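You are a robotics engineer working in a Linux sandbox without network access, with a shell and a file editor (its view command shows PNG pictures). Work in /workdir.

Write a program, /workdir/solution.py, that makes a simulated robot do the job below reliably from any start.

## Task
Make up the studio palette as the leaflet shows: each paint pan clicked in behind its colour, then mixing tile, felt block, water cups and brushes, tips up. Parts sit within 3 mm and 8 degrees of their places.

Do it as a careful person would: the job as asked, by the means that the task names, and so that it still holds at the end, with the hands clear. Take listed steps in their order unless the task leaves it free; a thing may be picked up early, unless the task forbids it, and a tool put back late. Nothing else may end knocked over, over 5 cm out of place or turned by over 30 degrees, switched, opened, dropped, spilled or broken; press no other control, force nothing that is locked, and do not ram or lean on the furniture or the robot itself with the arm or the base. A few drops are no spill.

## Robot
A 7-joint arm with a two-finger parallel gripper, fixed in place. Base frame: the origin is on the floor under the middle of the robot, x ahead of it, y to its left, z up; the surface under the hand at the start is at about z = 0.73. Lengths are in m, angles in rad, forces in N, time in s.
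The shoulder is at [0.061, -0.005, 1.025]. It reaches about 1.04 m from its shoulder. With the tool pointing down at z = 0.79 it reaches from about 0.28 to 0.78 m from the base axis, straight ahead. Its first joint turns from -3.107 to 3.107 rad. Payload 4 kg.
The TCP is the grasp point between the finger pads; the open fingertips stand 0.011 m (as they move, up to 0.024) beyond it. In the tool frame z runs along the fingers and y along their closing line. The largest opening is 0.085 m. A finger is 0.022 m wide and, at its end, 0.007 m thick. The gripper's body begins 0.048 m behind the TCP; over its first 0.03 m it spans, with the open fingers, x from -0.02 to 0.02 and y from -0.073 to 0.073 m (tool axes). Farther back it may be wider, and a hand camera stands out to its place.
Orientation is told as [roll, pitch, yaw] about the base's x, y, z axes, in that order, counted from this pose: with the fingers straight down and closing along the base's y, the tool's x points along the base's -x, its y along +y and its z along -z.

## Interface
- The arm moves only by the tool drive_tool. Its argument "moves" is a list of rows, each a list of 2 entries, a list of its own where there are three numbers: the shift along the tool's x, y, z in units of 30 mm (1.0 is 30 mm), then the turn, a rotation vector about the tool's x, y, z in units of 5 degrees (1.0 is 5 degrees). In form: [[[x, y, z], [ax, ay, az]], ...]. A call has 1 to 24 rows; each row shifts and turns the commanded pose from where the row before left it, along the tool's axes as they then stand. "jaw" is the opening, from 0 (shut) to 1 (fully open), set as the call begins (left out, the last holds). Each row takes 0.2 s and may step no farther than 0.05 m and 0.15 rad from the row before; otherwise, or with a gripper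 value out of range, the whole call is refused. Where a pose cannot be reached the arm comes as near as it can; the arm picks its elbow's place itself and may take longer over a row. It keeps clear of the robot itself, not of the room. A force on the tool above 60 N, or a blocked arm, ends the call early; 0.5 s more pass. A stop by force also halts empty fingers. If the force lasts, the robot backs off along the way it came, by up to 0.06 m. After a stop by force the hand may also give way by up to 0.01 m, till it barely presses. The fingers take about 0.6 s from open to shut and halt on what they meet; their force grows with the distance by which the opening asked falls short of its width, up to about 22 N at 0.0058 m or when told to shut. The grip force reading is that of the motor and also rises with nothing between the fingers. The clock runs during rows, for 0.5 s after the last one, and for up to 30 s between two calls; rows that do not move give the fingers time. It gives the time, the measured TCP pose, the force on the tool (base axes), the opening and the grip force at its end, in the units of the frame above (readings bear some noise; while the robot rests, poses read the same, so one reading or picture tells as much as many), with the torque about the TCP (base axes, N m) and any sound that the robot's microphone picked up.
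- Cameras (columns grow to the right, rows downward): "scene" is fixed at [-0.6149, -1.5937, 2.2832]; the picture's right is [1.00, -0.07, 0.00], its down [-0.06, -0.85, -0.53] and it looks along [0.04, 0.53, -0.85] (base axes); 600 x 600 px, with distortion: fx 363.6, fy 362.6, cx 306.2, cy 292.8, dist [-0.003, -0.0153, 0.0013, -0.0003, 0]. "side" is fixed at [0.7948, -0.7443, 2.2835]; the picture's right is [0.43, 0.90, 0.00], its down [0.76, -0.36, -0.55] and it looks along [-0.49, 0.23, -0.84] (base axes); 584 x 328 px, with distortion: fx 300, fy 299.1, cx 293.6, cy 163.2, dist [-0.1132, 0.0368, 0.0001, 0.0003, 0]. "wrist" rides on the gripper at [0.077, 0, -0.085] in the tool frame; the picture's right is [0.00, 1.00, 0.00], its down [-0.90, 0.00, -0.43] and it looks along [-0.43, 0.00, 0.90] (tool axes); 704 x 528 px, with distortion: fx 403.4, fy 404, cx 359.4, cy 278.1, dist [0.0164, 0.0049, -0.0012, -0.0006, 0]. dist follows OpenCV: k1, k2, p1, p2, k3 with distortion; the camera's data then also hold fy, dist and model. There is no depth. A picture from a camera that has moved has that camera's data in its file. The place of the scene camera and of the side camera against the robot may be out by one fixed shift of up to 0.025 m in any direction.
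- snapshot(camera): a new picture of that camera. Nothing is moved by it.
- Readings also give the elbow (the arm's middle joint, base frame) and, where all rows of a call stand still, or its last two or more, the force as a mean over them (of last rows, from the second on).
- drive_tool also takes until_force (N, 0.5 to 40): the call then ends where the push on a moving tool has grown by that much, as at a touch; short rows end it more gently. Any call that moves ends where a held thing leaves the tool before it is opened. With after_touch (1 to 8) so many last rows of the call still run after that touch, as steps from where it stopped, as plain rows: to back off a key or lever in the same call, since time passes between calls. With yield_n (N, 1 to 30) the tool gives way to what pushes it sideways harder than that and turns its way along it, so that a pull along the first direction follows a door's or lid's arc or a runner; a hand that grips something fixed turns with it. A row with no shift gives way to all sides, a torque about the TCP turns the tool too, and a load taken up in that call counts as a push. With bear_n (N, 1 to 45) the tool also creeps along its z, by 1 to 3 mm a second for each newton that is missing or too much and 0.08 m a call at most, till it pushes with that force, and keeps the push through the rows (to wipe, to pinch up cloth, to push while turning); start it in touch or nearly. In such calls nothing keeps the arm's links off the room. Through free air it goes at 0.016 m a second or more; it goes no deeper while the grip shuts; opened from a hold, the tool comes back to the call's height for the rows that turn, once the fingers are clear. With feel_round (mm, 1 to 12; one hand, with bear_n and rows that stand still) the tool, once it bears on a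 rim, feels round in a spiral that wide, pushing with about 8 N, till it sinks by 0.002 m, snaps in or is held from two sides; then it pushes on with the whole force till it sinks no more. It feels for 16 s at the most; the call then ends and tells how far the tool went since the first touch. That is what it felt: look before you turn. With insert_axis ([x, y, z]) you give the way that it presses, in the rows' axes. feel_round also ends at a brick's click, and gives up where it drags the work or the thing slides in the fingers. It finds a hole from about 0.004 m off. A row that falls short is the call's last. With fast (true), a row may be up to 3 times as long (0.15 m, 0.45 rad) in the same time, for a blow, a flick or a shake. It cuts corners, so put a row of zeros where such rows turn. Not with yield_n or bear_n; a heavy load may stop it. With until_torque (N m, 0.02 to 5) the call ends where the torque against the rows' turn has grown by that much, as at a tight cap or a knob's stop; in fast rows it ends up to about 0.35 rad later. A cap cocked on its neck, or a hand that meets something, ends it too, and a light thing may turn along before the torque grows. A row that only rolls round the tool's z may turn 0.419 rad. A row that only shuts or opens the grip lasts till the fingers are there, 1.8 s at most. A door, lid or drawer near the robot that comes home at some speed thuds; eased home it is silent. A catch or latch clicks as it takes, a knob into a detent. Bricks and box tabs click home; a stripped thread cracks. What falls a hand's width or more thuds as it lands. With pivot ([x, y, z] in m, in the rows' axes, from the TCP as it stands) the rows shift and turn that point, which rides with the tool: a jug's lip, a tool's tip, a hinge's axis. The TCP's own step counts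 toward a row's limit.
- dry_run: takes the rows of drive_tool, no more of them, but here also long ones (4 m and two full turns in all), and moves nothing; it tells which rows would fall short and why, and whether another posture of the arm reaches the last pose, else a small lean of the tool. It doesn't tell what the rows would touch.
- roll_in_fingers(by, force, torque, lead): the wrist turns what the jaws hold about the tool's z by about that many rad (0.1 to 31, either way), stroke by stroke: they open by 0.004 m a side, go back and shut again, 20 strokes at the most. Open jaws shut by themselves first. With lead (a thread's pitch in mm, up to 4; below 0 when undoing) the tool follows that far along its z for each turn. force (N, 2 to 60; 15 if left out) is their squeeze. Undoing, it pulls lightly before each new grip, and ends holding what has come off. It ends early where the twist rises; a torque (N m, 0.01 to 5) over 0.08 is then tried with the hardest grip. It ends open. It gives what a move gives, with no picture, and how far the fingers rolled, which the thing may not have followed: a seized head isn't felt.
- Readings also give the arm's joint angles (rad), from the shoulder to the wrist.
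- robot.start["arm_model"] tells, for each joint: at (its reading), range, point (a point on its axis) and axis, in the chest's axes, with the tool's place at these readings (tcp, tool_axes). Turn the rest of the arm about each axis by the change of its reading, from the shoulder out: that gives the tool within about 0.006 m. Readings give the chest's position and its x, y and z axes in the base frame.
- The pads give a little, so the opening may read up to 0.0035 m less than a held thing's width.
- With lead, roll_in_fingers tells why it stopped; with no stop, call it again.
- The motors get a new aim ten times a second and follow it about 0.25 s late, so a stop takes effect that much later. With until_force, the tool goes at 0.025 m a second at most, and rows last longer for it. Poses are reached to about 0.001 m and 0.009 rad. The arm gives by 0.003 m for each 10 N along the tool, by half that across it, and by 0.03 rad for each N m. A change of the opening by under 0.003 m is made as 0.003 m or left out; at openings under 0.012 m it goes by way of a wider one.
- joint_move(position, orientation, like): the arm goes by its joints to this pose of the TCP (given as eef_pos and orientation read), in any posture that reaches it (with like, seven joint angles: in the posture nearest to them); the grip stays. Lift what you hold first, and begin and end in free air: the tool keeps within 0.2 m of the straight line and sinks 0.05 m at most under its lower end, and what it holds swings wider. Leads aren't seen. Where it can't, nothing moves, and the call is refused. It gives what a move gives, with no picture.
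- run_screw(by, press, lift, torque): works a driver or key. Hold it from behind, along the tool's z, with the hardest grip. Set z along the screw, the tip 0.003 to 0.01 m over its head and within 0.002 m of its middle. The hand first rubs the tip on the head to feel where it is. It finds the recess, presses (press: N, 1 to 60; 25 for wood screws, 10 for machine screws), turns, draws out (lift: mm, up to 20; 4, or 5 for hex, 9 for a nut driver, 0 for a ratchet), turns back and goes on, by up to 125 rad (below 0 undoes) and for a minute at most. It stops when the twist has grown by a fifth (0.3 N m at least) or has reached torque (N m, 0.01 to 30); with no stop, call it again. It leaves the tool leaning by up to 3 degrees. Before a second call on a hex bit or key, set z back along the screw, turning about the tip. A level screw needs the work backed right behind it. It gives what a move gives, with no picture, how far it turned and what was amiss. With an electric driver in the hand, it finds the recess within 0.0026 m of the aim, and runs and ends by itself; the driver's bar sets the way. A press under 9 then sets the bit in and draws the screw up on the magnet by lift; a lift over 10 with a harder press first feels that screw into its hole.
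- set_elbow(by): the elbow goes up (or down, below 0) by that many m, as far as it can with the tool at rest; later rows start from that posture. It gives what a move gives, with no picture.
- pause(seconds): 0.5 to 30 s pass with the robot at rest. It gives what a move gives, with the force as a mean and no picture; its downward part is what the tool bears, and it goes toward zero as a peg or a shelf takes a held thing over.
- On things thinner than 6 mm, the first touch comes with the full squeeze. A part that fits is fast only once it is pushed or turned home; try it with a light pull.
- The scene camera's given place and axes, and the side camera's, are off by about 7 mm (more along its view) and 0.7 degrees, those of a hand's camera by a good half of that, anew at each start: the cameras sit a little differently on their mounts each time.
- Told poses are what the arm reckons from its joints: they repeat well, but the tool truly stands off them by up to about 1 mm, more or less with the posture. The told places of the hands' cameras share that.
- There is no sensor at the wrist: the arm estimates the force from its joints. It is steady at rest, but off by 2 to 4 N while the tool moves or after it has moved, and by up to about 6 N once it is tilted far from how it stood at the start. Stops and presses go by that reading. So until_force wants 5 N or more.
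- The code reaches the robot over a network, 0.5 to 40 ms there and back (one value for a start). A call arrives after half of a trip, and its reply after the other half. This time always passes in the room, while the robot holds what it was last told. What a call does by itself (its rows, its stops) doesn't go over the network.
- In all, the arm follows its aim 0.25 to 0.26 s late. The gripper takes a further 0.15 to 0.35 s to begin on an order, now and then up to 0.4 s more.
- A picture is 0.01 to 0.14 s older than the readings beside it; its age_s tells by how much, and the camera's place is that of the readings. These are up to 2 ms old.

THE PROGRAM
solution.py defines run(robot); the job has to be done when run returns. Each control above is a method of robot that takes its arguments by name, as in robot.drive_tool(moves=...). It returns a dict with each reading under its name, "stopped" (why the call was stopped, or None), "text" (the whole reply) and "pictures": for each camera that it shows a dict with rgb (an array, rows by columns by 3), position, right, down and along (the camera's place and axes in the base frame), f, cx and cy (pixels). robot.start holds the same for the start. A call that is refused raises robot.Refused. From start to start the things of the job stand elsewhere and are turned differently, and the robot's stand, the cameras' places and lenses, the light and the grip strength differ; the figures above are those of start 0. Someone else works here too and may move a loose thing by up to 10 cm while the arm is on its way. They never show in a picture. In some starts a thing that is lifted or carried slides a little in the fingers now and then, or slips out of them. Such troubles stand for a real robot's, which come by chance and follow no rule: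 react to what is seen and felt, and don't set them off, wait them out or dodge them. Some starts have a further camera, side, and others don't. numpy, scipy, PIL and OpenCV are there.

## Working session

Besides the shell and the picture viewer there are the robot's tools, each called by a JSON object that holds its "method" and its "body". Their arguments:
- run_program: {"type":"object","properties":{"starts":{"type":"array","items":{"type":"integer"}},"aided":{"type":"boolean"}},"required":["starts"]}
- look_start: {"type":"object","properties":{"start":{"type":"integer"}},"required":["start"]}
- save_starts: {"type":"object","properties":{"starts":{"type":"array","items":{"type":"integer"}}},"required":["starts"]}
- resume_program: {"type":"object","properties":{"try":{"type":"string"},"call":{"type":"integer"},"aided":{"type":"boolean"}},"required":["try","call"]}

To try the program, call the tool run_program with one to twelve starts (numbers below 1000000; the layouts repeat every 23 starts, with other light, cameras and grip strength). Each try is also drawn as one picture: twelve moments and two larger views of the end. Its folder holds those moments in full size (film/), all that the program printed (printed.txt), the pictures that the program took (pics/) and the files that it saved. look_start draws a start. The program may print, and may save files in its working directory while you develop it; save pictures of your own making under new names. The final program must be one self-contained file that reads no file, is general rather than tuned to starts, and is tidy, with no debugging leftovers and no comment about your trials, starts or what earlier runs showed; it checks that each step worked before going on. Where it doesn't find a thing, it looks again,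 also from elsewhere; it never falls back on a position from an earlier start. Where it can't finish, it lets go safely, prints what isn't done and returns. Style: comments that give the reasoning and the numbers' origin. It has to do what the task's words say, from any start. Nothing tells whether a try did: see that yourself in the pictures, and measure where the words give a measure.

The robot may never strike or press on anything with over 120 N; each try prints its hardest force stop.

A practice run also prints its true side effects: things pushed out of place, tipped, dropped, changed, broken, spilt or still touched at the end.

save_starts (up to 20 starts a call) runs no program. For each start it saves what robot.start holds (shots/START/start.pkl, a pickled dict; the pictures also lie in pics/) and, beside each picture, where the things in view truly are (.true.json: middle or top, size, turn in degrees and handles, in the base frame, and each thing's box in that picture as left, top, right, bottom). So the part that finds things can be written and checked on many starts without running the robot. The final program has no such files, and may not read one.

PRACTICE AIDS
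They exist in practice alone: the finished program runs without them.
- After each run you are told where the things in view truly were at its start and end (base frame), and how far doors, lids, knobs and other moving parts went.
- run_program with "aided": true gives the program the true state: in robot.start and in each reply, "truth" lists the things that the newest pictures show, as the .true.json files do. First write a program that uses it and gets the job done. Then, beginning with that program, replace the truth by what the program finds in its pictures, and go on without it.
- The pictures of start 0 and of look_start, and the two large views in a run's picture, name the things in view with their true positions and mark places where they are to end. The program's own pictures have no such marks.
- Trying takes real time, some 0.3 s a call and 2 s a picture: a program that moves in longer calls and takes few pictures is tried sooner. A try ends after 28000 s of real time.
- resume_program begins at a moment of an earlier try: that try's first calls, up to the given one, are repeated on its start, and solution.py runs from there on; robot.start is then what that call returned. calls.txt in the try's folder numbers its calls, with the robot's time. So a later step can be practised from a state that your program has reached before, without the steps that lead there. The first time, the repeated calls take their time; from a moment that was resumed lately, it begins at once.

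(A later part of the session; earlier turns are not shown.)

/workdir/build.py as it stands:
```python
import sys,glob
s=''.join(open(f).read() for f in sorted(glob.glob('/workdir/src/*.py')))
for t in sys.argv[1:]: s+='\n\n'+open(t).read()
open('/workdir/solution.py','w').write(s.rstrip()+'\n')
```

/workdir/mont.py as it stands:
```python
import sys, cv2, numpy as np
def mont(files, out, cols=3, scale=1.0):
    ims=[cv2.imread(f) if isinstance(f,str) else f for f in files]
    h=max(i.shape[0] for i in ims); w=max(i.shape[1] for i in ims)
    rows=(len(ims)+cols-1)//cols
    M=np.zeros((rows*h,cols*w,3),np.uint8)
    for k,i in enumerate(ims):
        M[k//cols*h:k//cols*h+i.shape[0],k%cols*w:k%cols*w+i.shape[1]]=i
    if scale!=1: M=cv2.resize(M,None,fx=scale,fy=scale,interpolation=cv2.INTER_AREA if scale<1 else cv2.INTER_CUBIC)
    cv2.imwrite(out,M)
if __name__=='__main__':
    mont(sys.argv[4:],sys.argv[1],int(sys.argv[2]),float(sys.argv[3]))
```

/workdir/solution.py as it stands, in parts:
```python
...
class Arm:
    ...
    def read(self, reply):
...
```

```bash
cd /workdir && cat src/h_job*; cat exp_drop.py
```

```text
# ---------------------------------------------------------------------------
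# The job

TRIES = 8   # for each part; righting one that lies upside down takes three of them


@dataclass
class Grip:
    """One way to have the fingers round a part: by which turn of it, and how far open."""
    turn: np.ndarray
    opening: float
    cost: float


class Job(Bench):
    # -- planning

    def best_grips(self, part, frame, grasp, blocked=()):
        """The ways to hold a part that stands at a pose, the best first: with room all the way
        down, short of the arm's full stretch, and with the camera on the robot's side."""
        kind, points, grips = part.kind, self.obstacles(part), []
        points = points[norm(points[:, :2] - frame[:2, 3], axis=1) < 0.25]
        for turn, gap in itertools.product(kind.turns() if grasp.turns else [np.eye(4)], (12 * MM, 4 * MM)):
            tool, opening = frame @ turn @ grasp.tool, grasp.width + gap
            twist = heading_of(tool) - bearing_of(tool[:3, 3])
            if not -205 * DEG < twist < 20 * DEG or abs(tool[2, 1]) > MOST_ROLL:
                continue
            stretch, boxes = self.arm.stretch(hover_pose(tool, kind, frame, 0)), hand_boxes(opening)
            corners = put(tool, corners_of(boxes))
            if stretch > 0.99 or np.any(corners[:, 2] < self.floor_under(corners) + 0.3 * MM):
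                continue
            room = min(clearance(raised(tool, rise), boxes, points) for rise in np.arange(0, 0.1, 0.02))
            again = sum((tool[:3, 1] @ other[:3, 1]) ** 2 for other in blocked
                        if norm(tool[:2, 3] - other[:2, 3]) < 15 * MM)
            if room > 0.3 * MM:
                cost = (8 * max(0, 1 - room / (10 * MM)) ** 2 + (gap < 10 * MM) + 60 * max(0, stretch - 0.94)
                        + abs(twist + 25 * DEG) / (90 * DEG) + 10 * abs(tool[2, 1]) + 12 * again)
                grips.append(Grip(turn, opening, cost))
        return sorted(grips, key=lambda grip: grip.cost)

    def can_visit(self, *tools):
        """Whether the arm can come down on these poses, one after the other."""
        way = []
        for before, tool in zip((self.arm.aim,) + tools, tools):
            over = shifted(tool, UP * 0.05)
            way += [shifted(halfway_between(before, tool), UP * 0.05), over, tool, over]
        return self.arm.can_follow(way)

    def plan(self, part, grasps):
        """The best grasp, with its grip for taking the part, by which it can also be put in."""
        plans, seat = [], self.palette @ part.seat
        for grasp in grasps:
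            for take, leave in itertools.product(self.best_grips(part, part.frame, grasp, part.blocked)[:4],
                                                 self.best_grips(part, seat, grasp)[:4]):
                plans.append((grasp.cost + take.cost + leave.cost, grasp, take, leave))
        for _, grasp, take, leave in sorted(plans, key=lambda plan: plan[0])[:20]:
            if self.can_visit(part.frame @ take.turn @ grasp.tool, seat @ leave.turn @ grasp.tool):
                return grasp, take
        return None

    def grip_at_seat(self, part, grasps):
        seat = self.palette @ part.seat
        for grasp in grasps:
            for grip in self.best_grips(part, seat, grasp)[:8]:
                if self.can_visit(seat @ grip.turn @ grasp.tool):
                    return seat @ grip.turn @ grasp.tool, grip
        raise Stuck(f"the hand has no way to the place of {part.name}")

    # -- taking

    def lose(self, part, why):
        """Where one part is astray its neighbours may be too, so they are all sought anew."""
        for other in self.parts:
            other.lost |= not other.placed and other.is_near(part.frame, 0.22)
        return Trouble(f"{part.name} {why}")

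    def locate(self, view, part, guess):
        """The part's exact pose. If it stands level, its size in the picture tells on which floor."""
        kind, view, fit = part.kind, self.view_of(view, part, guess), Fit(guess, 0, 0)
        outline = self.outline_at(kind, guess)
        if tilt_of(guess) < 2 * DEG:
            rough = fit_outline(outline, guess, doubts(4, 2, 0.3, 5), view, reach=10).frame
            fits = [fit_standing(view, kind, outline, rough, floor)
                    for floor in self.floors_at(guess[:3, 3], kind)]
            free = fit_outline(outline, best_of(fits).frame, doubts(5, 5, 0.2, 3), view, reach=3).frame
            fit = min(fits, key=lambda fit: abs(fit.frame[2, 3] - free[2, 3]))
        if fit.agreement < 0.8:
            tilted = fit_tilted(view, kind, outline, guess)
            fit = tilted if tilted.agreement > fit.agreement + 0.12 else fit
        if fit.agreement < 0.65 or fit.in_view < 0.35:
            raise self.lose(part, "is not where it was seen")
        if kind is PAN and tilt_of(fit.frame) < FALLEN and not self.may_be(part, paint_tone(view, fit.frame)):
            raise self.lose(part, "is not the pan that stands there")
        # The outline of a round part says nothing of its turn.
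        return fit.frame @ pose(turn=UP * -step_between(guess, fit.frame)[5]) if kind.round else fit.frame

    def take(self, part, grasp, grip):
        """Looks at the part from just above, since it may have been moved, and grips it."""
        arm, kind, frame = self.arm, part.kind, part.frame @ grip.turn
        self.travel(hover_pose(frame @ grasp.tool, kind, frame), grip.opening)
        part.frame = self.locate(self.look(), part, frame)
        tool = part.frame @ grasp.tool
        if not arm.move(hover_pose(tool, kind, part.frame, 24 * MM), tool, pace=5 * MM, until_force=8):
            # A touch in the last millimetres is the floor beside a part that is tilted or sunk.
            if arm.tool[2, 3] - tool[2, 3] > 4 * MM:
                part.blocked += (tool,)
                raise self.lose(part, "was not reached: the fingers met something on their way down")
            arm.ease_off()
        arm.set_opening(0)
        if abs(arm.opening - grasp.width) > 3.5 * MM:
            arm.set_opening(grip.opening)
            raise self.lose(part, "is not between the fingers")
        # The closing fingers have centred it between them.
        self.load, self.grasp, self.held = part, grasp, inv(arm.tool) @ part.frame
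        self.held[1, 3] -= put(self.held, kind.middle())[1]
        part.blocked, part.clicked, arm.clicked = (), False, False

    def see_load(self, view):
        """Refits the part in the hand. The pads leave it free to slide and to pitch only. It counts
        as having done so if it now hangs lower, or if that fits much better."""
        pads = level_pose(UP * self.grasp.tips[2, 3], heading_of(self.grasp.tips))
        outline, guess = riding(self.load.kind.outline, inv(pads)), self.frame_of(self.load) @ pads
        firm = fit_outline(outline, guess, doubts(1.2, 0.4, 0.6, 0.6), view)
        doubt = np.array([5 * MM, 1 * MM, 3 * MM, 0.01, 0.1, 0.01])
        drops = np.arange(0, self.load.kind.size[2] - self.grasp.tips[2, 3], 4 * MM)
        pitches, drops = ((0, -12, 12), drops[:6]) if firm.agreement < 0.85 else ((0,), drops[:3])
        slid = best_of(fit_outline(outline, guess @ pose(-UP * drop, (0, pitch * DEG, 0)), doubt, view)
                       for pitch, drop in itertools.product(pitches, drops))
        margin = 0 if slid.frame[2, 3] < guess[2, 3] - 1.5 * MM else 0.1
        fit = slid if slid.agreement > firm.agreement + margin else firm
        if fit.agreement < 0.6:
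            raise Trouble(f"{self.load.name} cannot be made out between the fingers")
        self.held = inv(view.tool) @ fit.frame @ inv(pads)

    # -- putting down

    def let_go(self, opening):
        """Takes the strain off first, or the part would spring away as the fingers open."""
        self.arm.ease_off()
        self.check_load()
        part, part.frame, self.load = self.load, self.frame_of(self.load), None
        self.arm.set_opening(opening)

    def set_down(self, tool):
        """Lowers the load by touch at this pose of the tool. It has to be looked for afterwards."""
        part = self.load
        self.travel(shifted(tool, UP * (RACK_TOP[2] + 6 * MM)))
        self.arm.move(shifted(tool, -UP * 10 * MM), pace=2 * MM, until_force=6)
        self.check_load()
        self.let_go(self.grasp.width + 10 * MM)
        part.lost = True

    def put_back(self):
        if self.load:
            self.set_down(self.load.frame @ inv(self.held))

    def clearing(self, part):
        """A spot on the bare desk between the robot and the kit, with 8 cm of room if there is one."""
        points = self.obstacles(part)[:, :2]
        spots = [0.4 * toward(bearing * DEG) + UP * self.desk for bearing in (0, -10, 10, -20, 20)]
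        return max(spots, key=lambda spot: min(norm(points - spot[:2], axis=1).min(), 0.08))

    def set_out(self, part):
        """Carries a part that lies badly to the clearing. There the hand leans over, which stands it
        on an edge from where it drops onto its foot; one that is upside down needs that twice. A
        brush is only laid out with its tip to the right, to be taken aslant."""
        kind, spot, plans = part.kind, self.clearing(part), []
        for grasp in loose_grasps(kind, part.frame):
            # The last joint cannot head the hand to the left, so that case goes in two steps.
            backward = kind is BRUSH and grasp.tips[2, 0] > 0
            heading = bearing_of(spot) - (0 if backward else np.pi / 2)
            # The camera lets the hand lean less toward its side than away from it.
            poses = [hand_pose(spot, heading, lean * DEG) @ inv(grasp.tips) for lean in range(-50, 41, 2)]
            aim = np.pi / 2 if kind is BRUSH else 0
            there = min(poses, key=lambda at: abs(tilt_of(at) - aim) + 0.1 * (np.pi - tilt_of(at @ grasp.tips)))
            there = shifted(there, UP * (spot[2] - put(there, kind.corners())[:, 2].min()))
            for grip in self.best_grips(part, part.frame, grasp, part.blocked)[:1]:
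                cost = grasp.cost + grip.cost + abs(tilt_of(there) - aim) / (6 * DEG) + 4 * backward
                plans.append((cost, grasp, grip, there @ grasp.tool))
        for _, grasp, grip, tool in sorted(plans, key=lambda plan: plan[0])[:20]:
            if self.can_visit(part.frame @ grasp.tool, tool):
                self.take(part, grasp, grip)
                self.set_down(tool)
                return
        raise Stuck(f"the hand has no way to {part.name} where it lies")

    # -- putting in

    def look_over_seat(self, part, grasps):
        """Hovers over the part's place, which moves if the palette does. Gives the picture, the
        place as that picture has it, and the grip."""
        for _ in range(3):
            tool, grip = self.grip_at_seat(part, grasps)
            seat = self.palette @ part.seat @ grip.turn
            if self.load:
                self.travel(shifted(seat @ inv(self.held), UP * (part.kind.depth + HEADROOM)))
            else:
                self.travel(hover_pose(tool, part.kind, seat), grip.opening)
            view = self.look()
            palette = self.track_palette(view)
            if palette is not None:
                seat = palette @ part.seat @ grip.turn
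                return view, level_pose(seat[:3, 3], yaw_of(seat)), grip
            self.find_palette()
        raise Trouble(f"the palette cannot be made out at the place of {part.name}")

    def fit_seated(self, view, part, seat):
        """The part's fit near its place, and whether it is home. It is if no corner of its foot is
        up on the rim, and if neither a shift nor a lean puts it near the 3 mm that the task allows."""
        kind, view = part.kind, self.view_of(view, part, seat)

        def is_home(fit):
            there = inv(seat) @ fit.frame
            foot = put(there, kind.corners()[::2])[:, 2] / kind.depth
            return (fit.agreement > 0.65 and fit.in_view > (0.25 if kind is BRUSH else 0.5)
                    and -0.3 < foot.mean() and foot.max() < 0.7 and abs(yaw_of(there)) < 8 * DEG
                    and norm(there[:2, 3]) < 3 * MM and tilt_of(there) * kind.middle()[2] < 1.8 * MM)

        fit = fit_outline(kind.sunk_outline(), seat, doubts(1, 1.2, 1, 2), view)
        if fit.agreement < 0.8 or not is_home(fit):
            tilted = fit_tilted(view, kind, kind.sunk_outline(), seat)
            fit = tilted if tilted.agreement > fit.agreement + 0.08 else fit
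        return fit, is_home(fit)

    def check_seat(self, part, grasps):
        """Whether the part is home, by a look from close above. Notes where it is if that shows."""
        view, seat, _ = self.look_over_seat(part, grasps)
        fit, home = self.fit_seated(view, part, seat)
        part.lost = not home and (fit.agreement < 0.75 or fit.frame[2, 3] < seat[2, 3] - 2.6 * MM)
        if not part.lost:
            part.frame = fit.frame
        return home

    def lower_into(self, seat):
        """Lowers the load into a recess and tells whether it went in. A pocket leaves less than
        0.5 mm on each side, which is about the arm's scatter, so the load may have to feel its way."""
        arm, part, depth = self.arm, self.load, self.load.kind.depth
        home = seat @ inv(self.held)

        def over_rim():
            self.check_load()
            return self.frame_of(part)[2, 3] - seat[2, 3] - depth

        if arm.move(*(shifted(home, UP * (depth + gap)) for gap in (8 * MM, 3 * MM)), pace=5 * MM, until_force=8):
            arm.move(shifted(home, -UP * 5 * MM), pace=1.3 * MM, until_force=6)
        # Rounded edges let it sink by up to 2 mm while it still rests on the rim.
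        if -3.2 * MM < over_rim() < 4 * MM:
            arm.feel_round()
            # The spiral ends off the middle, which would leave a brush leaning in its hole.
            if part.kind is BRUSH:
                arm.move(at_height(home, arm.tool[2, 3] + 0.4 * MM), pace=1.3 * MM)
        if over_rim() < -3.2 * MM:
            return True
        # It may have slid in the fingers, so the picture has the last word.
        view = self.look()
        palette = self.track_palette(view)
        return palette is not None and self.fit_seated(view, part, palette @ part.seat)[1]

    def insert(self, part):
        """Carries the load to its place and puts it in. Part and palette are measured in the same
        picture, so the camera's errors cancel."""
        for _ in range(4):
            view, seat, grip = self.look_over_seat(part, [self.grasp])
            self.see_load(view)
            if self.lower_into(seat):
                self.let_go(grip.opening)
                return
        raise Trouble(f"{part.name} does not go into its place")

    def click_in(self, part):
        """Presses a pan home with the shut fingers, which unlike a grip cannot pull it out again.
        Push fits want up to 24 N, and the arm gives 0.55 mm for each."""
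        arm = self.arm
        for _ in range(2):
            tool, _ = self.grip_at_seat(part, [Grasp(hand_pose(UP * PAN.size[2]), 0.0)])
            self.travel(shifted(tool, UP * 6 * MM), 0.0)
            arm.move(shifted(tool, -UP * 20 * MM), pace=1.5 * MM, until_force=27)
            if arm.clicked:
                return
        raise Trouble(f"{part.name} did not click")

    def bring_home(self, part):
        """Does the next step for a part that is not home, and tells whether it is now."""
        if tilt_of(part.frame) < FALLEN:
            grasps = list(upright_grasps(part.kind))
            self.grip_at_seat(part, grasps)
        else:
            grasps = [ASLANT] if part.kind is BRUSH else []
        plan = self.plan(part, grasps)
        if plan is None:
            self.set_out(part)
            return False
        self.take(part, *plan)
        self.insert(part)
        return self.check_seat(part, [self.grasp])

    def put_in(self, part):
        """A lost part that was last seen over its place may well have dropped into it."""
        self.put_back()
        home = (part.lost and part.is_near(self.palette @ part.seat, 25 * MM)
                and self.check_seat(part, list(upright_grasps(part.kind))))
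        if not home:
            if part.lost:
                self.find(part)
            if not self.bring_home(part):
                raise Trouble(f"{part.name} is not in its place yet")
        if part.kind is PAN and not part.clicked:
            self.click_in(part)
            part.clicked = True
        part.placed = True

    def put_all_in(self, parts):
        """A part that went astray is seen to at once. One that is stuck waits for the others, which
        may be in the way, and uses up half of its tries."""
        queue = [(part, TRIES) for part in parts]
        while queue:
            part, tries = queue.pop(0)
            try:
                self.put_in(part)
            except (Trouble, self.robot.Refused) as trouble:
                print(f"Note: {trouble}")
                place, cost = (len(queue), TRIES // 2) if isinstance(trouble, Stuck) else (0, 1)
                if tries > cost:
                    queue.insert(place, (part, tries - cost))

    def inspect(self):
        """Looks the palette over. A part that no picture shows at home has to be seen to again."""
        doubtful = [part for part in self.parts if part.placed]
        for view, palette in itertools.islice(self.palette_views(np.zeros(3)), len(SIDES)):
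            doubtful = [part for part in doubtful if not self.fit_seated(view, part, palette @ part.seat)[1]]
            if not doubtful:
                break
        for part in doubtful:
            part.frame, part.placed, part.lost = self.frame_of(part), False, True

    def work(self):
        self.arm.take_posture()
        self.calibrate()
        self.read_swatches()
        for last_round in (False, True):
            for kind in (PAN, TILE, FELT, CUP, BRUSH):
                self.put_all_in([part for part in self.parts if part.kind is kind and not part.placed])
            if not last_round:
                self.put_back()
                self.inspect()

    def withdraw(self):
        """Puts down what is still held and raises the open hand clear of everything."""
        self.put_back()
        self.travel(at_height(self.arm.aim, self.desk + HIGH + 0.03), 70 * MM)


def run(robot):
    job = Job(robot)
    for step in (job.work, job.withdraw):
        try:
            step()
        except (Trouble, robot.Refused) as trouble:
            print(f"Stopped: {trouble}")
    undone = [part.name for part in job.parts if not part.placed]
    print("Not done: " + ", ".join(undone) if undone else "The palette is made up.")
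import random
RNG=random.Random(); DROPPED=set(); _move=Arm.move
P_DROP={'paint pan':0.35}
hook(Job,'insert',before=lambda s,p:J.update(job=s,carry=True))
def move(arm,*goals,**k):
    part=J.get('carry') and J['job'].load
    if part and len(goals)==2 and k.get('rest')==1:
        J['carry']=False
        if part.name not in DROPPED and (DROPPED.add(part.name) or RNG.random()<P_DROP.get(part.kind.name,0.9)):
            rows=arm.rows(arm.aim,goals,k['pace'],0.13); n=RNG.randint(0,max(0,len(rows)-3))
            if n: arm.read(arm.robot.drive_tool(moves=rows[:n]))
            arm.read(arm.robot.drive_tool(moves=rows[n:n+3],jaw=float((arm.opening+12*MM)/(85*MM))))
            arm.read(arm.robot.drive_tool(moves=[arm.STILL]*2,jaw=0.0))
            arm.stopped='the held thing left the tool'; arm.follow(goals[-1]); tr('DROP',part.name,n,len(rows))
            return False
    return _move(arm,*goals,**k)
Arm.move=move
```

```bash
cd /workdir && python build.py && python -c "import ast;ast.parse(open('solution.py').read())" && cat digest.py && cat part.sh
```

```text
import sys,re,glob,ast,numpy as np
def L(s): return ast.literal_eval(s)
def lists(l): return [L(x) for x in re.findall(r'\[[-\d., e]*\]',l)]
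for d in sorted(glob.glob(f'runs/{sys.argv[1]}*' if 'start' in sys.argv[1] else f'runs/{sys.argv[1]}_start*'),key=lambda d:int(d.split('start')[1])):
    try: T=open(d+'/trace.txt').read().split('\n')
    except FileNotFoundError: continue
    part='setup'; notes=[]; ag={'track':[],'locate':[],'load':[],'home':[]}; feels=[]; snaps=0; pics=0; t_first=None; t=n=0; worst=[0,0,0]
    for l in T:
        if l.startswith('====='):
            part=l[6:].split(' real')[0].replace('paint ','')
        m=re.match(r'  #(\d+) t([\d.]+)',l)
        if m: n,t=int(m[1]),float(m[2])
        if 'PICTURE' in l: pics+=1
        if 'feel_round' in l: feels.append(part.replace('pan ',''))
        snaps+='snap' in l
        if l.startswith('track True'): ag['track'].append(lists(l)[0][0])
        if l.startswith('seated True'):
            if part!='inspect': ag['home'].append((float(re.search(r'ag ([\d.]+)',l)[1]),part))
            worst=np.maximum(worst,np.abs(lists(l)[0]+[float(re.search(r'turn ([\d.]+)',l)[1])]))
        if l.startswith('locate'):
            _,mv,a=lists(l)[:3]; ag['locate'].append((max(a[1:]),part))
            if np.hypot(*mv[:2])>3.5 or len(a)>6: notes.append(f'{part} #{n} locate moved {mv} {a}')
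        if l.startswith('see_load'):
            a,b=lists(l)[:2]; ag['load'].append((max(b),part))
            if np.linalg.norm(a[:3])>1.6 or max(map(abs,a[3:]))>30: notes.append(f'{part} #{n} load {a} {b[0]} {max(b)}')
        if re.match('TROUBLE|mount False|HOOKFAIL|seated False|track False|fallen|set_out|DROP',l) or 'heard' in l and 'snap' not in l or ' dry ' in l: notes.append(f'{part} #{n} '+l.strip()[:200])
        elif m and re.search(r'stopped|reach',l) and not re.search('touch|it sank',l): notes.append(f'{part} '+l.strip()[:260])
    print(d[5:],f'end {t} pics {pics} snaps {snaps} feels {feels} min',{k:min(v) for k,v in ag.items() if v},'worst home',worst,T[-2])
    for x in notes[:int(sys.argv[2]) if len(sys.argv)>2 else 12]: print('    ',x)
# usage: part.sh run 'name' [cols]
awk -v p="===== $2 " 'index($0,"=====")==1{f=(index($0,p)==1)} f' runs/$1/trace.txt | sed -E 's/ j \[[^]]*\]//; s/until_force/uf/; s/drive //' | cut -c1-${3:-190}
```

{"method": "run_program", "body": {"starts": [23,24,25]}}

```text
start 23: the program ran to its end; ended at 564 s after 409 calls; force stops 0; side effects: none; picture: runs/019_start23/film.png
truly, at the start (base frame, m): studio palette middle [0.566, 0.063, 0.751], turned -93.0 degrees; water cup middle [0.666, -0.184, 0.757], turned -23.0 degrees; mop brush middle [0.709, -0.196, 0.805], turned -95.0 degrees; water cup middle [0.64, -0.265, 0.757], turned -95.0 degrees; mop brush middle [0.703, -0.266, 0.805], turned -95.0 degrees; mixing tile middle [0.583, -0.221, 0.746], turned -95.0 degrees; felt blotting block middle [0.511, -0.195, 0.749], turned -20.0 degrees; yellow paint pan middle [0.644, 0.36, 0.742], turned -90.0 degrees; orange paint pan middle [0.528, 0.304, 0.742], turned -90.0 degrees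; red paint pan middle [0.702, 0.416, 0.742], turned -90.0 degrees; pink paint pan middle [0.586, 0.36, 0.742], turned -90.0 degrees; purple paint pan middle [0.702, 0.304, 0.742], turned -90.0 degrees; blue paint pan middle [0.528, 0.416, 0.742], turned -90.0 degrees; teal paint pan middle [0.586, 0.304, 0.742], turned -90.0 degrees; green paint pan middle [0.702, 0.36, 0.742], turned -90.0 degrees; brown paint pan middle [0.528, 0.36, 0.742], turned -90.0 degrees
truly, at the end (base frame, m): studio palette middle [0.562, 0.062, 0.751], turned -93.0 degrees; water cup middle [0.562, -0.054, 0.763], turned -34.0 degrees; mop brush middle [0.618, -0.076, 0.817], turned -86.0 degrees; water cup middle [0.505, -0.051, 0.763], turned -107.0 degrees; mop brush middle [0.621, -0.031, 0.817], turned -78.0 degrees; mixing tile middle [0.626, 0.143, 0.752], turned -93.0 degrees; felt blotting block middle [0.621, 0.04, 0.755], turned -93.0 degrees; yellow paint pan middle [0.576, 0.186, 0.752], turned -93.0 degrees; orange paint pan middle [0.575, 0.151, 0.752], turned -93.0 degrees; red paint pan middle [0.573, 0.116, 0.752], turned -92.0 degrees; pink paint pan middle [0.571, 0.081, 0.752], turned -93.0 degrees; purple paint pan middle [0.569, 0.046, 0.752], turned -93.0 degrees; blue paint pan middle [0.568, 0.011, 0.752], turned -93.0 degrees; teal paint pan middle [0.52, 0.189, 0.752], turned -93.0 degrees; green paint pan middle [0.519, 0.154, 0.752], turned -93.0 degrees; brown paint pan middle [0.517, 0.119, 0.752], turned -92.0 degrees
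The palette is made up.

start 24: the program ran to its end; ended at 575 s after 422 calls; force stops 0; side effects: none; picture: runs/019_start24/film.png
truly, at the start (base frame, m): studio palette middle [0.564, 0.071, 0.751], turned -87.0 degrees; water cup middle [0.602, -0.162, 0.757], turned -86.0 degrees; mop brush middle [0.665, -0.162, 0.805], turned -86.0 degrees; water cup middle [0.608, -0.242, 0.757], turned -86.0 degrees; mop brush middle [0.67, -0.232, 0.805], turned -86.0 degrees; mixing tile middle [0.544, -0.206, 0.746], turned -86.0 degrees; felt blotting block middle [0.473, -0.23, 0.749], turned -133.0 degrees; yellow paint pan middle [0.644, 0.36, 0.742], turned -90.0 degrees; orange paint pan middle [0.528, 0.304, 0.742], turned -90.0 degrees; red paint pan middle [0.702, 0.416, 0.742], turned -90.0 degrees; pink paint pan middle [0.586, 0.36, 0.742], turned -90.0 degrees; purple paint pan middle [0.702, 0.304, 0.742], turned -90.0 degrees; blue paint pan middle [0.528, 0.416, 0.742], turned -90.0 degrees; teal paint pan middle [0.586, 0.304, 0.742], turned -90.0 degrees; green paint pan middle [0.702, 0.36, 0.742], turned -90.0 degrees; brown paint pan middle [0.528, 0.36, 0.742], turned -90.0 degrees
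truly, at the end (base frame, m): studio palette middle [0.564, 0.071, 0.751], turned -87.0 degrees; water cup middle [0.577, -0.042, 0.763], turned -92.0 degrees; mop brush middle [0.635, -0.06, 0.817], turned -72.0 degrees; water cup middle [0.519, -0.046, 0.763], turned -103.0 degrees; mop brush middle [0.633, -0.015, 0.817], turned -68.0 degrees; mixing tile middle [0.619, 0.159, 0.752], turned -87.0 degrees; felt blotting block middle [0.625, 0.057, 0.755], turned -87.0 degrees; yellow paint pan middle [0.565, 0.197, 0.752], turned -87.0 degrees; orange paint pan middle [0.567, 0.162, 0.752], turned -87.0 degrees; red paint pan middle [0.569, 0.127, 0.752], turned -87.0 degrees; pink paint pan middle [0.571, 0.092, 0.752], turned -87.0 degrees; purple paint pan middle [0.573, 0.057, 0.752], turned -87.0 degrees; blue paint pan middle [0.575, 0.022, 0.752], turned -87.0 degrees; teal paint pan middle [0.509, 0.193, 0.752], turned -87.0 degrees; green paint pan middle [0.511, 0.159, 0.752], turned -87.0 degrees; brown paint pan middle [0.513, 0.124, 0.752], turned -87.0 degrees
Note: brush 2 is not in its place yet
The palette is made up.

start 25: the program ran to its end; ended at 607 s after 420 calls; force stops 0; side effects: none; picture: runs/019_start25/film.png
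truly, at the start (base frame, m): studio palette middle [0.54, 0.071, 0.751], turned -88.0 degrees; water cup middle [0.629, -0.168, 0.757], turned -87.0 degrees; mop brush middle [0.692, -0.17, 0.805], turned -87.0 degrees; water cup middle [0.632, -0.248, 0.757], turned -87.0 degrees; mop brush middle [0.695, -0.24, 0.805], turned -87.0 degrees; mixing tile middle [0.57, -0.211, 0.746], turned -87.0 degrees; felt blotting block middle [0.511, -0.214, 0.749], turned -87.0 degrees; yellow paint pan middle [0.644, 0.36, 0.742], turned -90.0 degrees; orange paint pan middle [0.528, 0.304, 0.742], turned -90.0 degrees; red paint pan middle [0.702, 0.416, 0.742], turned -90.0 degrees; pink paint pan middle [0.586, 0.36, 0.742], turned -90.0 degrees; purple paint pan middle [0.702, 0.304, 0.742], turned -90.0 degrees; blue paint pan middle [0.528, 0.416, 0.742], turned -90.0 degrees; teal paint pan middle [0.586, 0.304, 0.742], turned -90.0 degrees; green paint pan middle [0.702, 0.36, 0.742], turned -90.0 degrees; brown paint pan middle [0.528, 0.36, 0.742], turned -90.0 degrees
truly, at the end (base frame, m): studio palette middle [0.533, 0.066, 0.751], turned -87.0 degrees; water cup middle [0.544, -0.049, 0.763], turned -95.0 degrees; mop brush middle [0.602, -0.066, 0.817], turned -75.0 degrees; water cup middle [0.487, -0.051, 0.763], turned -104.0 degrees; mop brush middle [0.6, -0.022, 0.817], turned -75.0 degrees; mixing tile middle [0.59, 0.153, 0.752], turned -87.0 degrees; felt blotting block middle [0.594, 0.05, 0.755], turned -87.0 degrees; yellow paint pan middle [0.535, 0.191, 0.752], turned -88.0 degrees; orange paint pan middle [0.537, 0.156, 0.752], turned -87.0 degrees; red paint pan middle [0.538, 0.121, 0.752], turned -88.0 degrees; pink paint pan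 middle [0.54, 0.086, 0.752], turned -87.0 degrees; purple paint pan middle [0.542, 0.051, 0.752], turned -87.0 degrees; blue paint pan middle [0.543, 0.016, 0.752], turned -87.0 degrees; teal paint pan middle [0.479, 0.188, 0.752], turned -88.0 degrees; green paint pan middle [0.481, 0.153, 0.752], turned -87.0 degrees; brown paint pan middle [0.482, 0.119, 0.752], turned -87.0 degrees
The palette is made up.
```

View /workdir/runs/019_start24/film.png

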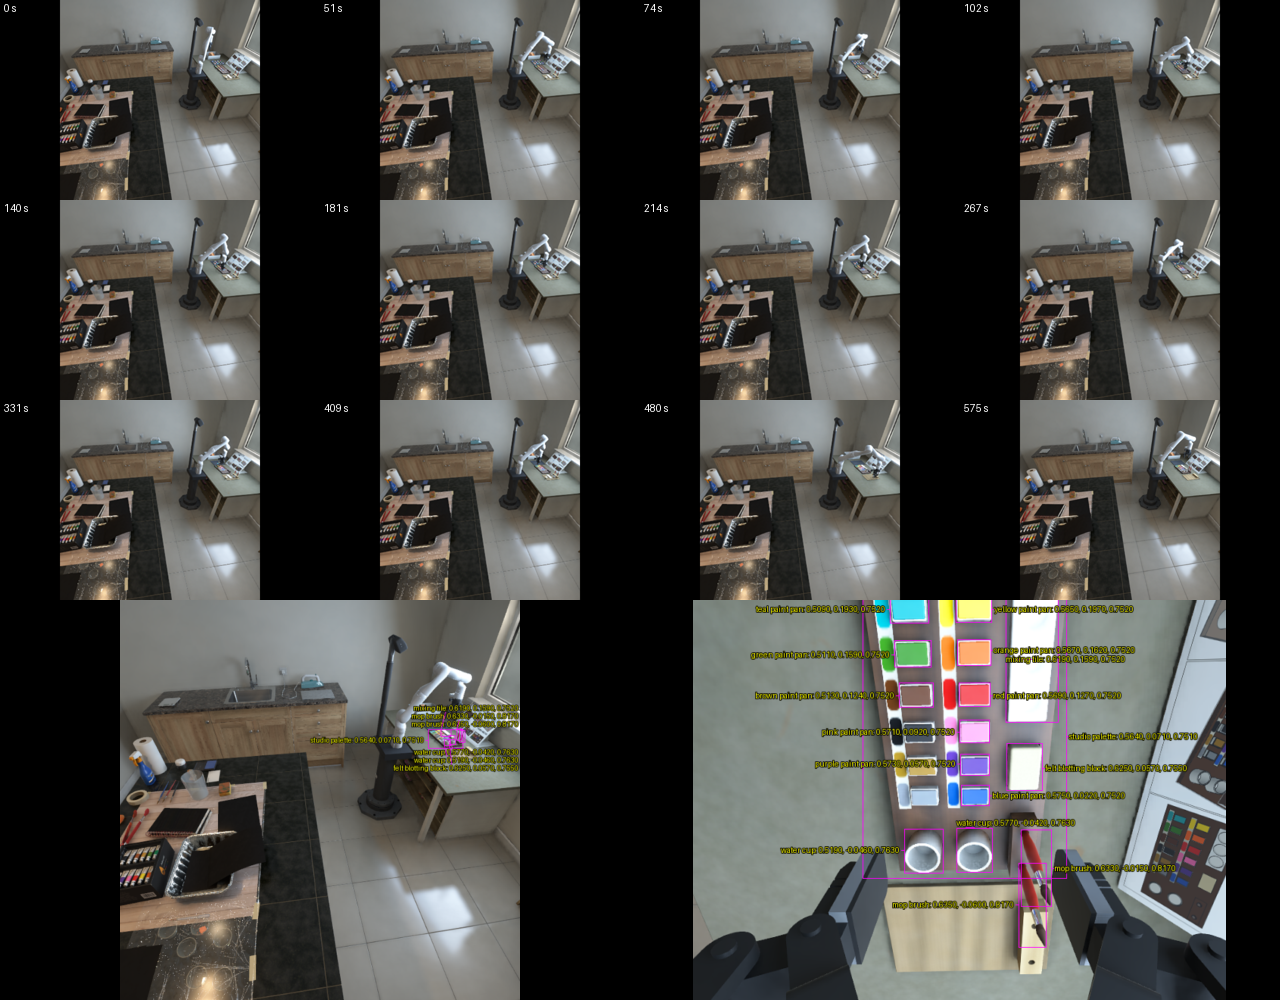

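```bash
cd /workdir && cp solution.py old/solution_019.py && ls runs/019_start24 runs/019_start24/film && tail -45 runs/019_start24/calls.txt | cut -c1-220
```

```text
runs/019_start24:
calls.txt
film
film.png
pics
printed.txt
solution.py

runs/019_start24/film:
00_0s.png
01_51s.png
02_74s.png
03_102s.png
04_140s.png
05_181s.png
06_214s.png
07_267s.png
08_331s.png
09_409s.png
10_480s.png
11_575s.png
378 516.4 s drive_tool
379 516.4 s snapshot
380 516.7 s dry_run
381 517.1 s dry_run
382 518.6 s drive_tool
383 519.6 s drive_tool
384 519.6 s snapshot
385 524.6 s drive_tool
386 525.9 s drive_tool
387 526.1 s dry_run
388 528.3 s drive_tool
389 531.8 s drive_tool
390 533.3 s drive_tool
391 533.3 s snapshot
392 535.0 s drive_tool
393 540.1 s drive_tool
394 540.8 s drive_tool
395 542.1 s drive_tool
396 542.2 s dry_run
397 544.0 s drive_tool
398 544.0 s snapshot
399 544.5 s dry_run
400 545.1 s dry_run
401 546.2 s drive_tool
402 546.2 s snapshot
403 551.4 s drive_tool
404 553.2 s drive_tool
405 553.4 s dry_run
406 555.0 s drive_tool
407 556.1 s drive_tool
408 556.1 s snapshot
409 557.8 s drive_tool
410 562.7 s drive_tool
411 563.4 s drive_tool
412 564.5 s drive_tool
413 564.7 s dry_run
414 566.4 s drive_tool
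415 567.6 s drive_tool
416 567.6 s snapshot
417 568.6 s drive_tool
418 570.5 s drive_tool
419 570.5 s snapshot
420 574.2 s drive_tool
421 574.2 s snapshot
422 575.4 s drive_tool
```

```bash
cd /workdir && cat dev.py && cat t26.py && cat t28.py && cat ed.py
```

```text
import glob, json, pickle, numpy as np, cv2
def load_src():
    return ''.join(open(f).read() for f in sorted(glob.glob('/workdir/src/*.py')))
exec(compile(load_src(),'core','exec'))
from mont import mont
R0=np.diag([-1.,1,-1])
def tool_from(r):
    T=np.eye(4); T[:3,:3]=Rotation.from_euler('xyz',r['orientation']).as_matrix()@R0; T[:3,3]=r['eef_pos']; return T
def start_view(s,mount=np.eye(4)):
    d=pickle.load(open(f'/workdir/shots/{s}/start.pkl','rb'))
    return View(d['pictures']['wrist'],mount,tool_from(d),d['grip_width'])
def truth(s):
    T={}
    for c in ['scene','wrist','side']:
        try:
            for t in json.load(open(f'/workdir/shots/{s}/pics/000_{c}.true.json'))['things']: T[(t['name'],tuple(t['centre']))]=t
        except FileNotFoundError: pass
    return list(T.values())
def canvas(v,k=2): return cv2.resize(v.rgb[:,:,::-1].astype(np.uint8),None,fx=k,fy=k,interpolation=cv2.INTER_CUBIC)
def draw(im,v,frame,outline,k=2,col=(0,255,0)):
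    e=v.find_edges(frame,outline,2)
    if not len(e.found): return
    px=v.project(put(frame,e.places)); good=e.found&(np.abs(e.misses(frame))<1)
    for u,g in zip(px,good):
        cv2.circle(im,tuple(int(a) for a in np.clip((u+0.5)*k*8-4,-1e5,1e5)),8,col if g else (0,0,255),-1,cv2.LINE_AA,3)
def run_views(run, final_mount=False):
    """{call number: (View, record)} of a dev run."""
    out={}; R=pickle.load(open(f'/workdir/runs/{run}/views.pkl','rb'))
    pics=sorted(f for f in glob.glob(f'/workdir/runs/{run}/pics/*_wrist.png') if not f.endswith('000_wrist.png'))
    for rec,f in zip(R,pics):
        p=json.load(open(f[:-3]+'json')); p['rgb']=cv2.imread(f)[:,:,::-1]
        out[rec['n']]=(View(p,R[-1]['mount'] if final_mount else rec['mount'],rec['tool'],rec['opening']),rec)
    return out
def bgr(v): return np.ascontiguousarray(v.rgb[:,:,::-1].astype(np.uint8))
class Offline(Job):
    def __init__(s,rec):
        s.desk=rec['desk']; s.palette=rec['palette']; s.mount=rec['mount']; s.parts=kit_parts(); s.held=rec['held']
        for p,(f,l,pl,c) in zip(s.parts,rec['parts']): p.frame,p.lost,p.placed,p.tone=f,l,pl,c
        s.load=next((p for p in s.parts if p.name==rec['load']),None)
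        s.depth_error=0.0; s.board=rec.get("board"); s.grasp=Grasp(*rec['grasp']) if rec.get('grasp') else (next(upright_grasps(s.load.kind)) if s.load else None)
        s.arm=Arm.__new__(Arm); s.arm.tool=s.arm.aim=rec['tool']; s.arm.opening=rec['opening']
def load_case(f):
    c=pickle.load(open(f,'rb')); views=[]
    for rec,fn in zip(c['recs'],c['files']):
        p=json.load(open(fn[:-3]+'json')); p['rgb']=cv2.imread(fn)[:,:,::-1]
        views.append(View(p,rec['mount'],rec['tool'],rec['opening']))
    J=Offline(c['recs'][-1]); part=next(p for p in J.parts if p.name==c['name'])
    for p,(fr,l,pl,_) in zip(J.parts,c['after']['parts']):
        if p is not part and p.lost and not l and c['after']['n']>c['recs'][-1]['n']: p.frame,p.lost=fr,False
    key={'paint':'pan','mixing':'tile','felt':'felt','water':'cup','brush':'brush'}[part.name.split()[0]]
    if key=='pan': key='yellow orange red pink purple blue teal green brown black ochre silver'.split()[int(part.name.split()[-1])-1]
    T={}
    for rec in c['recs']:
        for t in rec['truth']:
            if key in t['name'] and not any(norm(put(J.frame_of(o),o.kind.middle())-t['centre'])<8*MM for o in J.others() if o.kind is part.kind): T[tuple(np.round(t['centre'],2))]=t
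    return J,part,views,list(T.values())
def crop(im,u,r=90,k=1):
    im=cv2.copyMakeBorder(im,2*r*k,2*r*k,2*r*k,2*r*k,cv2.BORDER_CONSTANT); x,y=np.clip(u*k,0,[im.shape[1]-4*r*k,im.shape[0]-4*r*k]).astype(int)+2*r*k
    return im[y-r*k:y+r*k,x-r*k:x+r*k]
# collect the find_fallen cases (three views + state + truth) of harness runs into small pickles
import sys,re,os
from dev import *
os.makedirs('cases',exist_ok=True)
for run in sys.argv[1:]:
    R=pickle.load(open(f'runs/{run}/views.pkl','rb')); byn={r['n']:i for i,r in enumerate(R)}
    pics=sorted((f for f in glob.glob(f'runs/{run}/pics/*_wrist.png') if not f.endswith('/000_wrist.png')),key=lambda f:int(os.path.basename(f).split('_')[0]))
    if len(pics)!=len(R): print(run,'pics',len(pics),'recs',len(R))
    ns=[]; seen=set()
    for l in open(f'runs/{run}/trace.txt'):
        m=re.match(r'  #(\d+) PICTURE',l)
        if m: ns.append(int(m[1]))
        if l.startswith('survey for'): ns=[]
        m=re.match(r'fallen (.*?) (True|False) \((\[.*?\])',l)
        if m and (m[1],m[3]) not in seen and byn[ns[-1]]<len(pics):
            seen.add((m[1],m[3])); i=byn[ns[-1]]
            after=R[min(i+1,len(R)-1)]
            pickle.dump(dict(name=m[1],line=l,files=[pics[byn[n]] for n in ns],recs=[R[byn[n]] for n in ns],after=after),open(f'cases/{run}_{ns[-1]}.pkl','wb'))
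import sys,re,time
from dev import *
seen=[]; n=good=0
for f in sorted(glob.glob(sys.argv[2] if len(sys.argv)>2 else 'cases/*.pkl')):
    c=pickle.load(open(f,'rb'))
    if not re.search(sys.argv[1],c['name']): continue
    J,part,views,T=load_case(f)
    if not T: continue
    key=(f.split('_')[1],[np.round(t['centre'],2).tolist() for t in T])
    if key in seen or '018' in f and part.kind is PAN and 0: continue
    seen.append(key)
    if '018' in f:
        old=[np.array([x,y,0])*MM for y in (8.1,-47.9) for x in range(-125,51,35)]
        for p,o in zip(J.parts,old): p.seat=level_pose(o-UP*6*MM,np.pi/2)
    t0=time.time(); fit=J.fit_fallen(part,views[:3]); n+=1
    if fit.frame is None: print(f[6:-4],'none'); continue
    mid=put(fit.frame,part.kind.middle()); t=min(T,key=lambda t:norm(mid-t['centre'])); err=norm(mid-t['centre'])/MM; dt=np.degrees(tilt_of(fit.frame))-t['tilt']
    ok=err<4 and abs(dt)<8 and fit.agreement>0.7; good+=ok
    if not ok or len(sys.argv)>3: print(f[6:-4],part.name,f'ag {fit.agreement:.2f} iv {fit.in_view:.2f} err {err:.1f} tilt {t["tilt"]} {dt:+.0f} {time.time()-t0:.0f}s',t['centre'],[int(v.shows(np.array([t['centre']]))[0]) for v in views[:3]],flush=True)
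print(good,'of',n)
def sub(f,a,b):
    f='/workdir/'+f; s=open(f).read(); assert s.count(a)==1,(f,a,s.count(a)); open(f,'w').write(s.replace(a,b))
def span(f,a,b,new):
    f='/workdir/'+f; s=open(f).read(); i=s.index(a); j=s.index(b,i); open(f,'w').write(s[:i]+new+s[j:])
```

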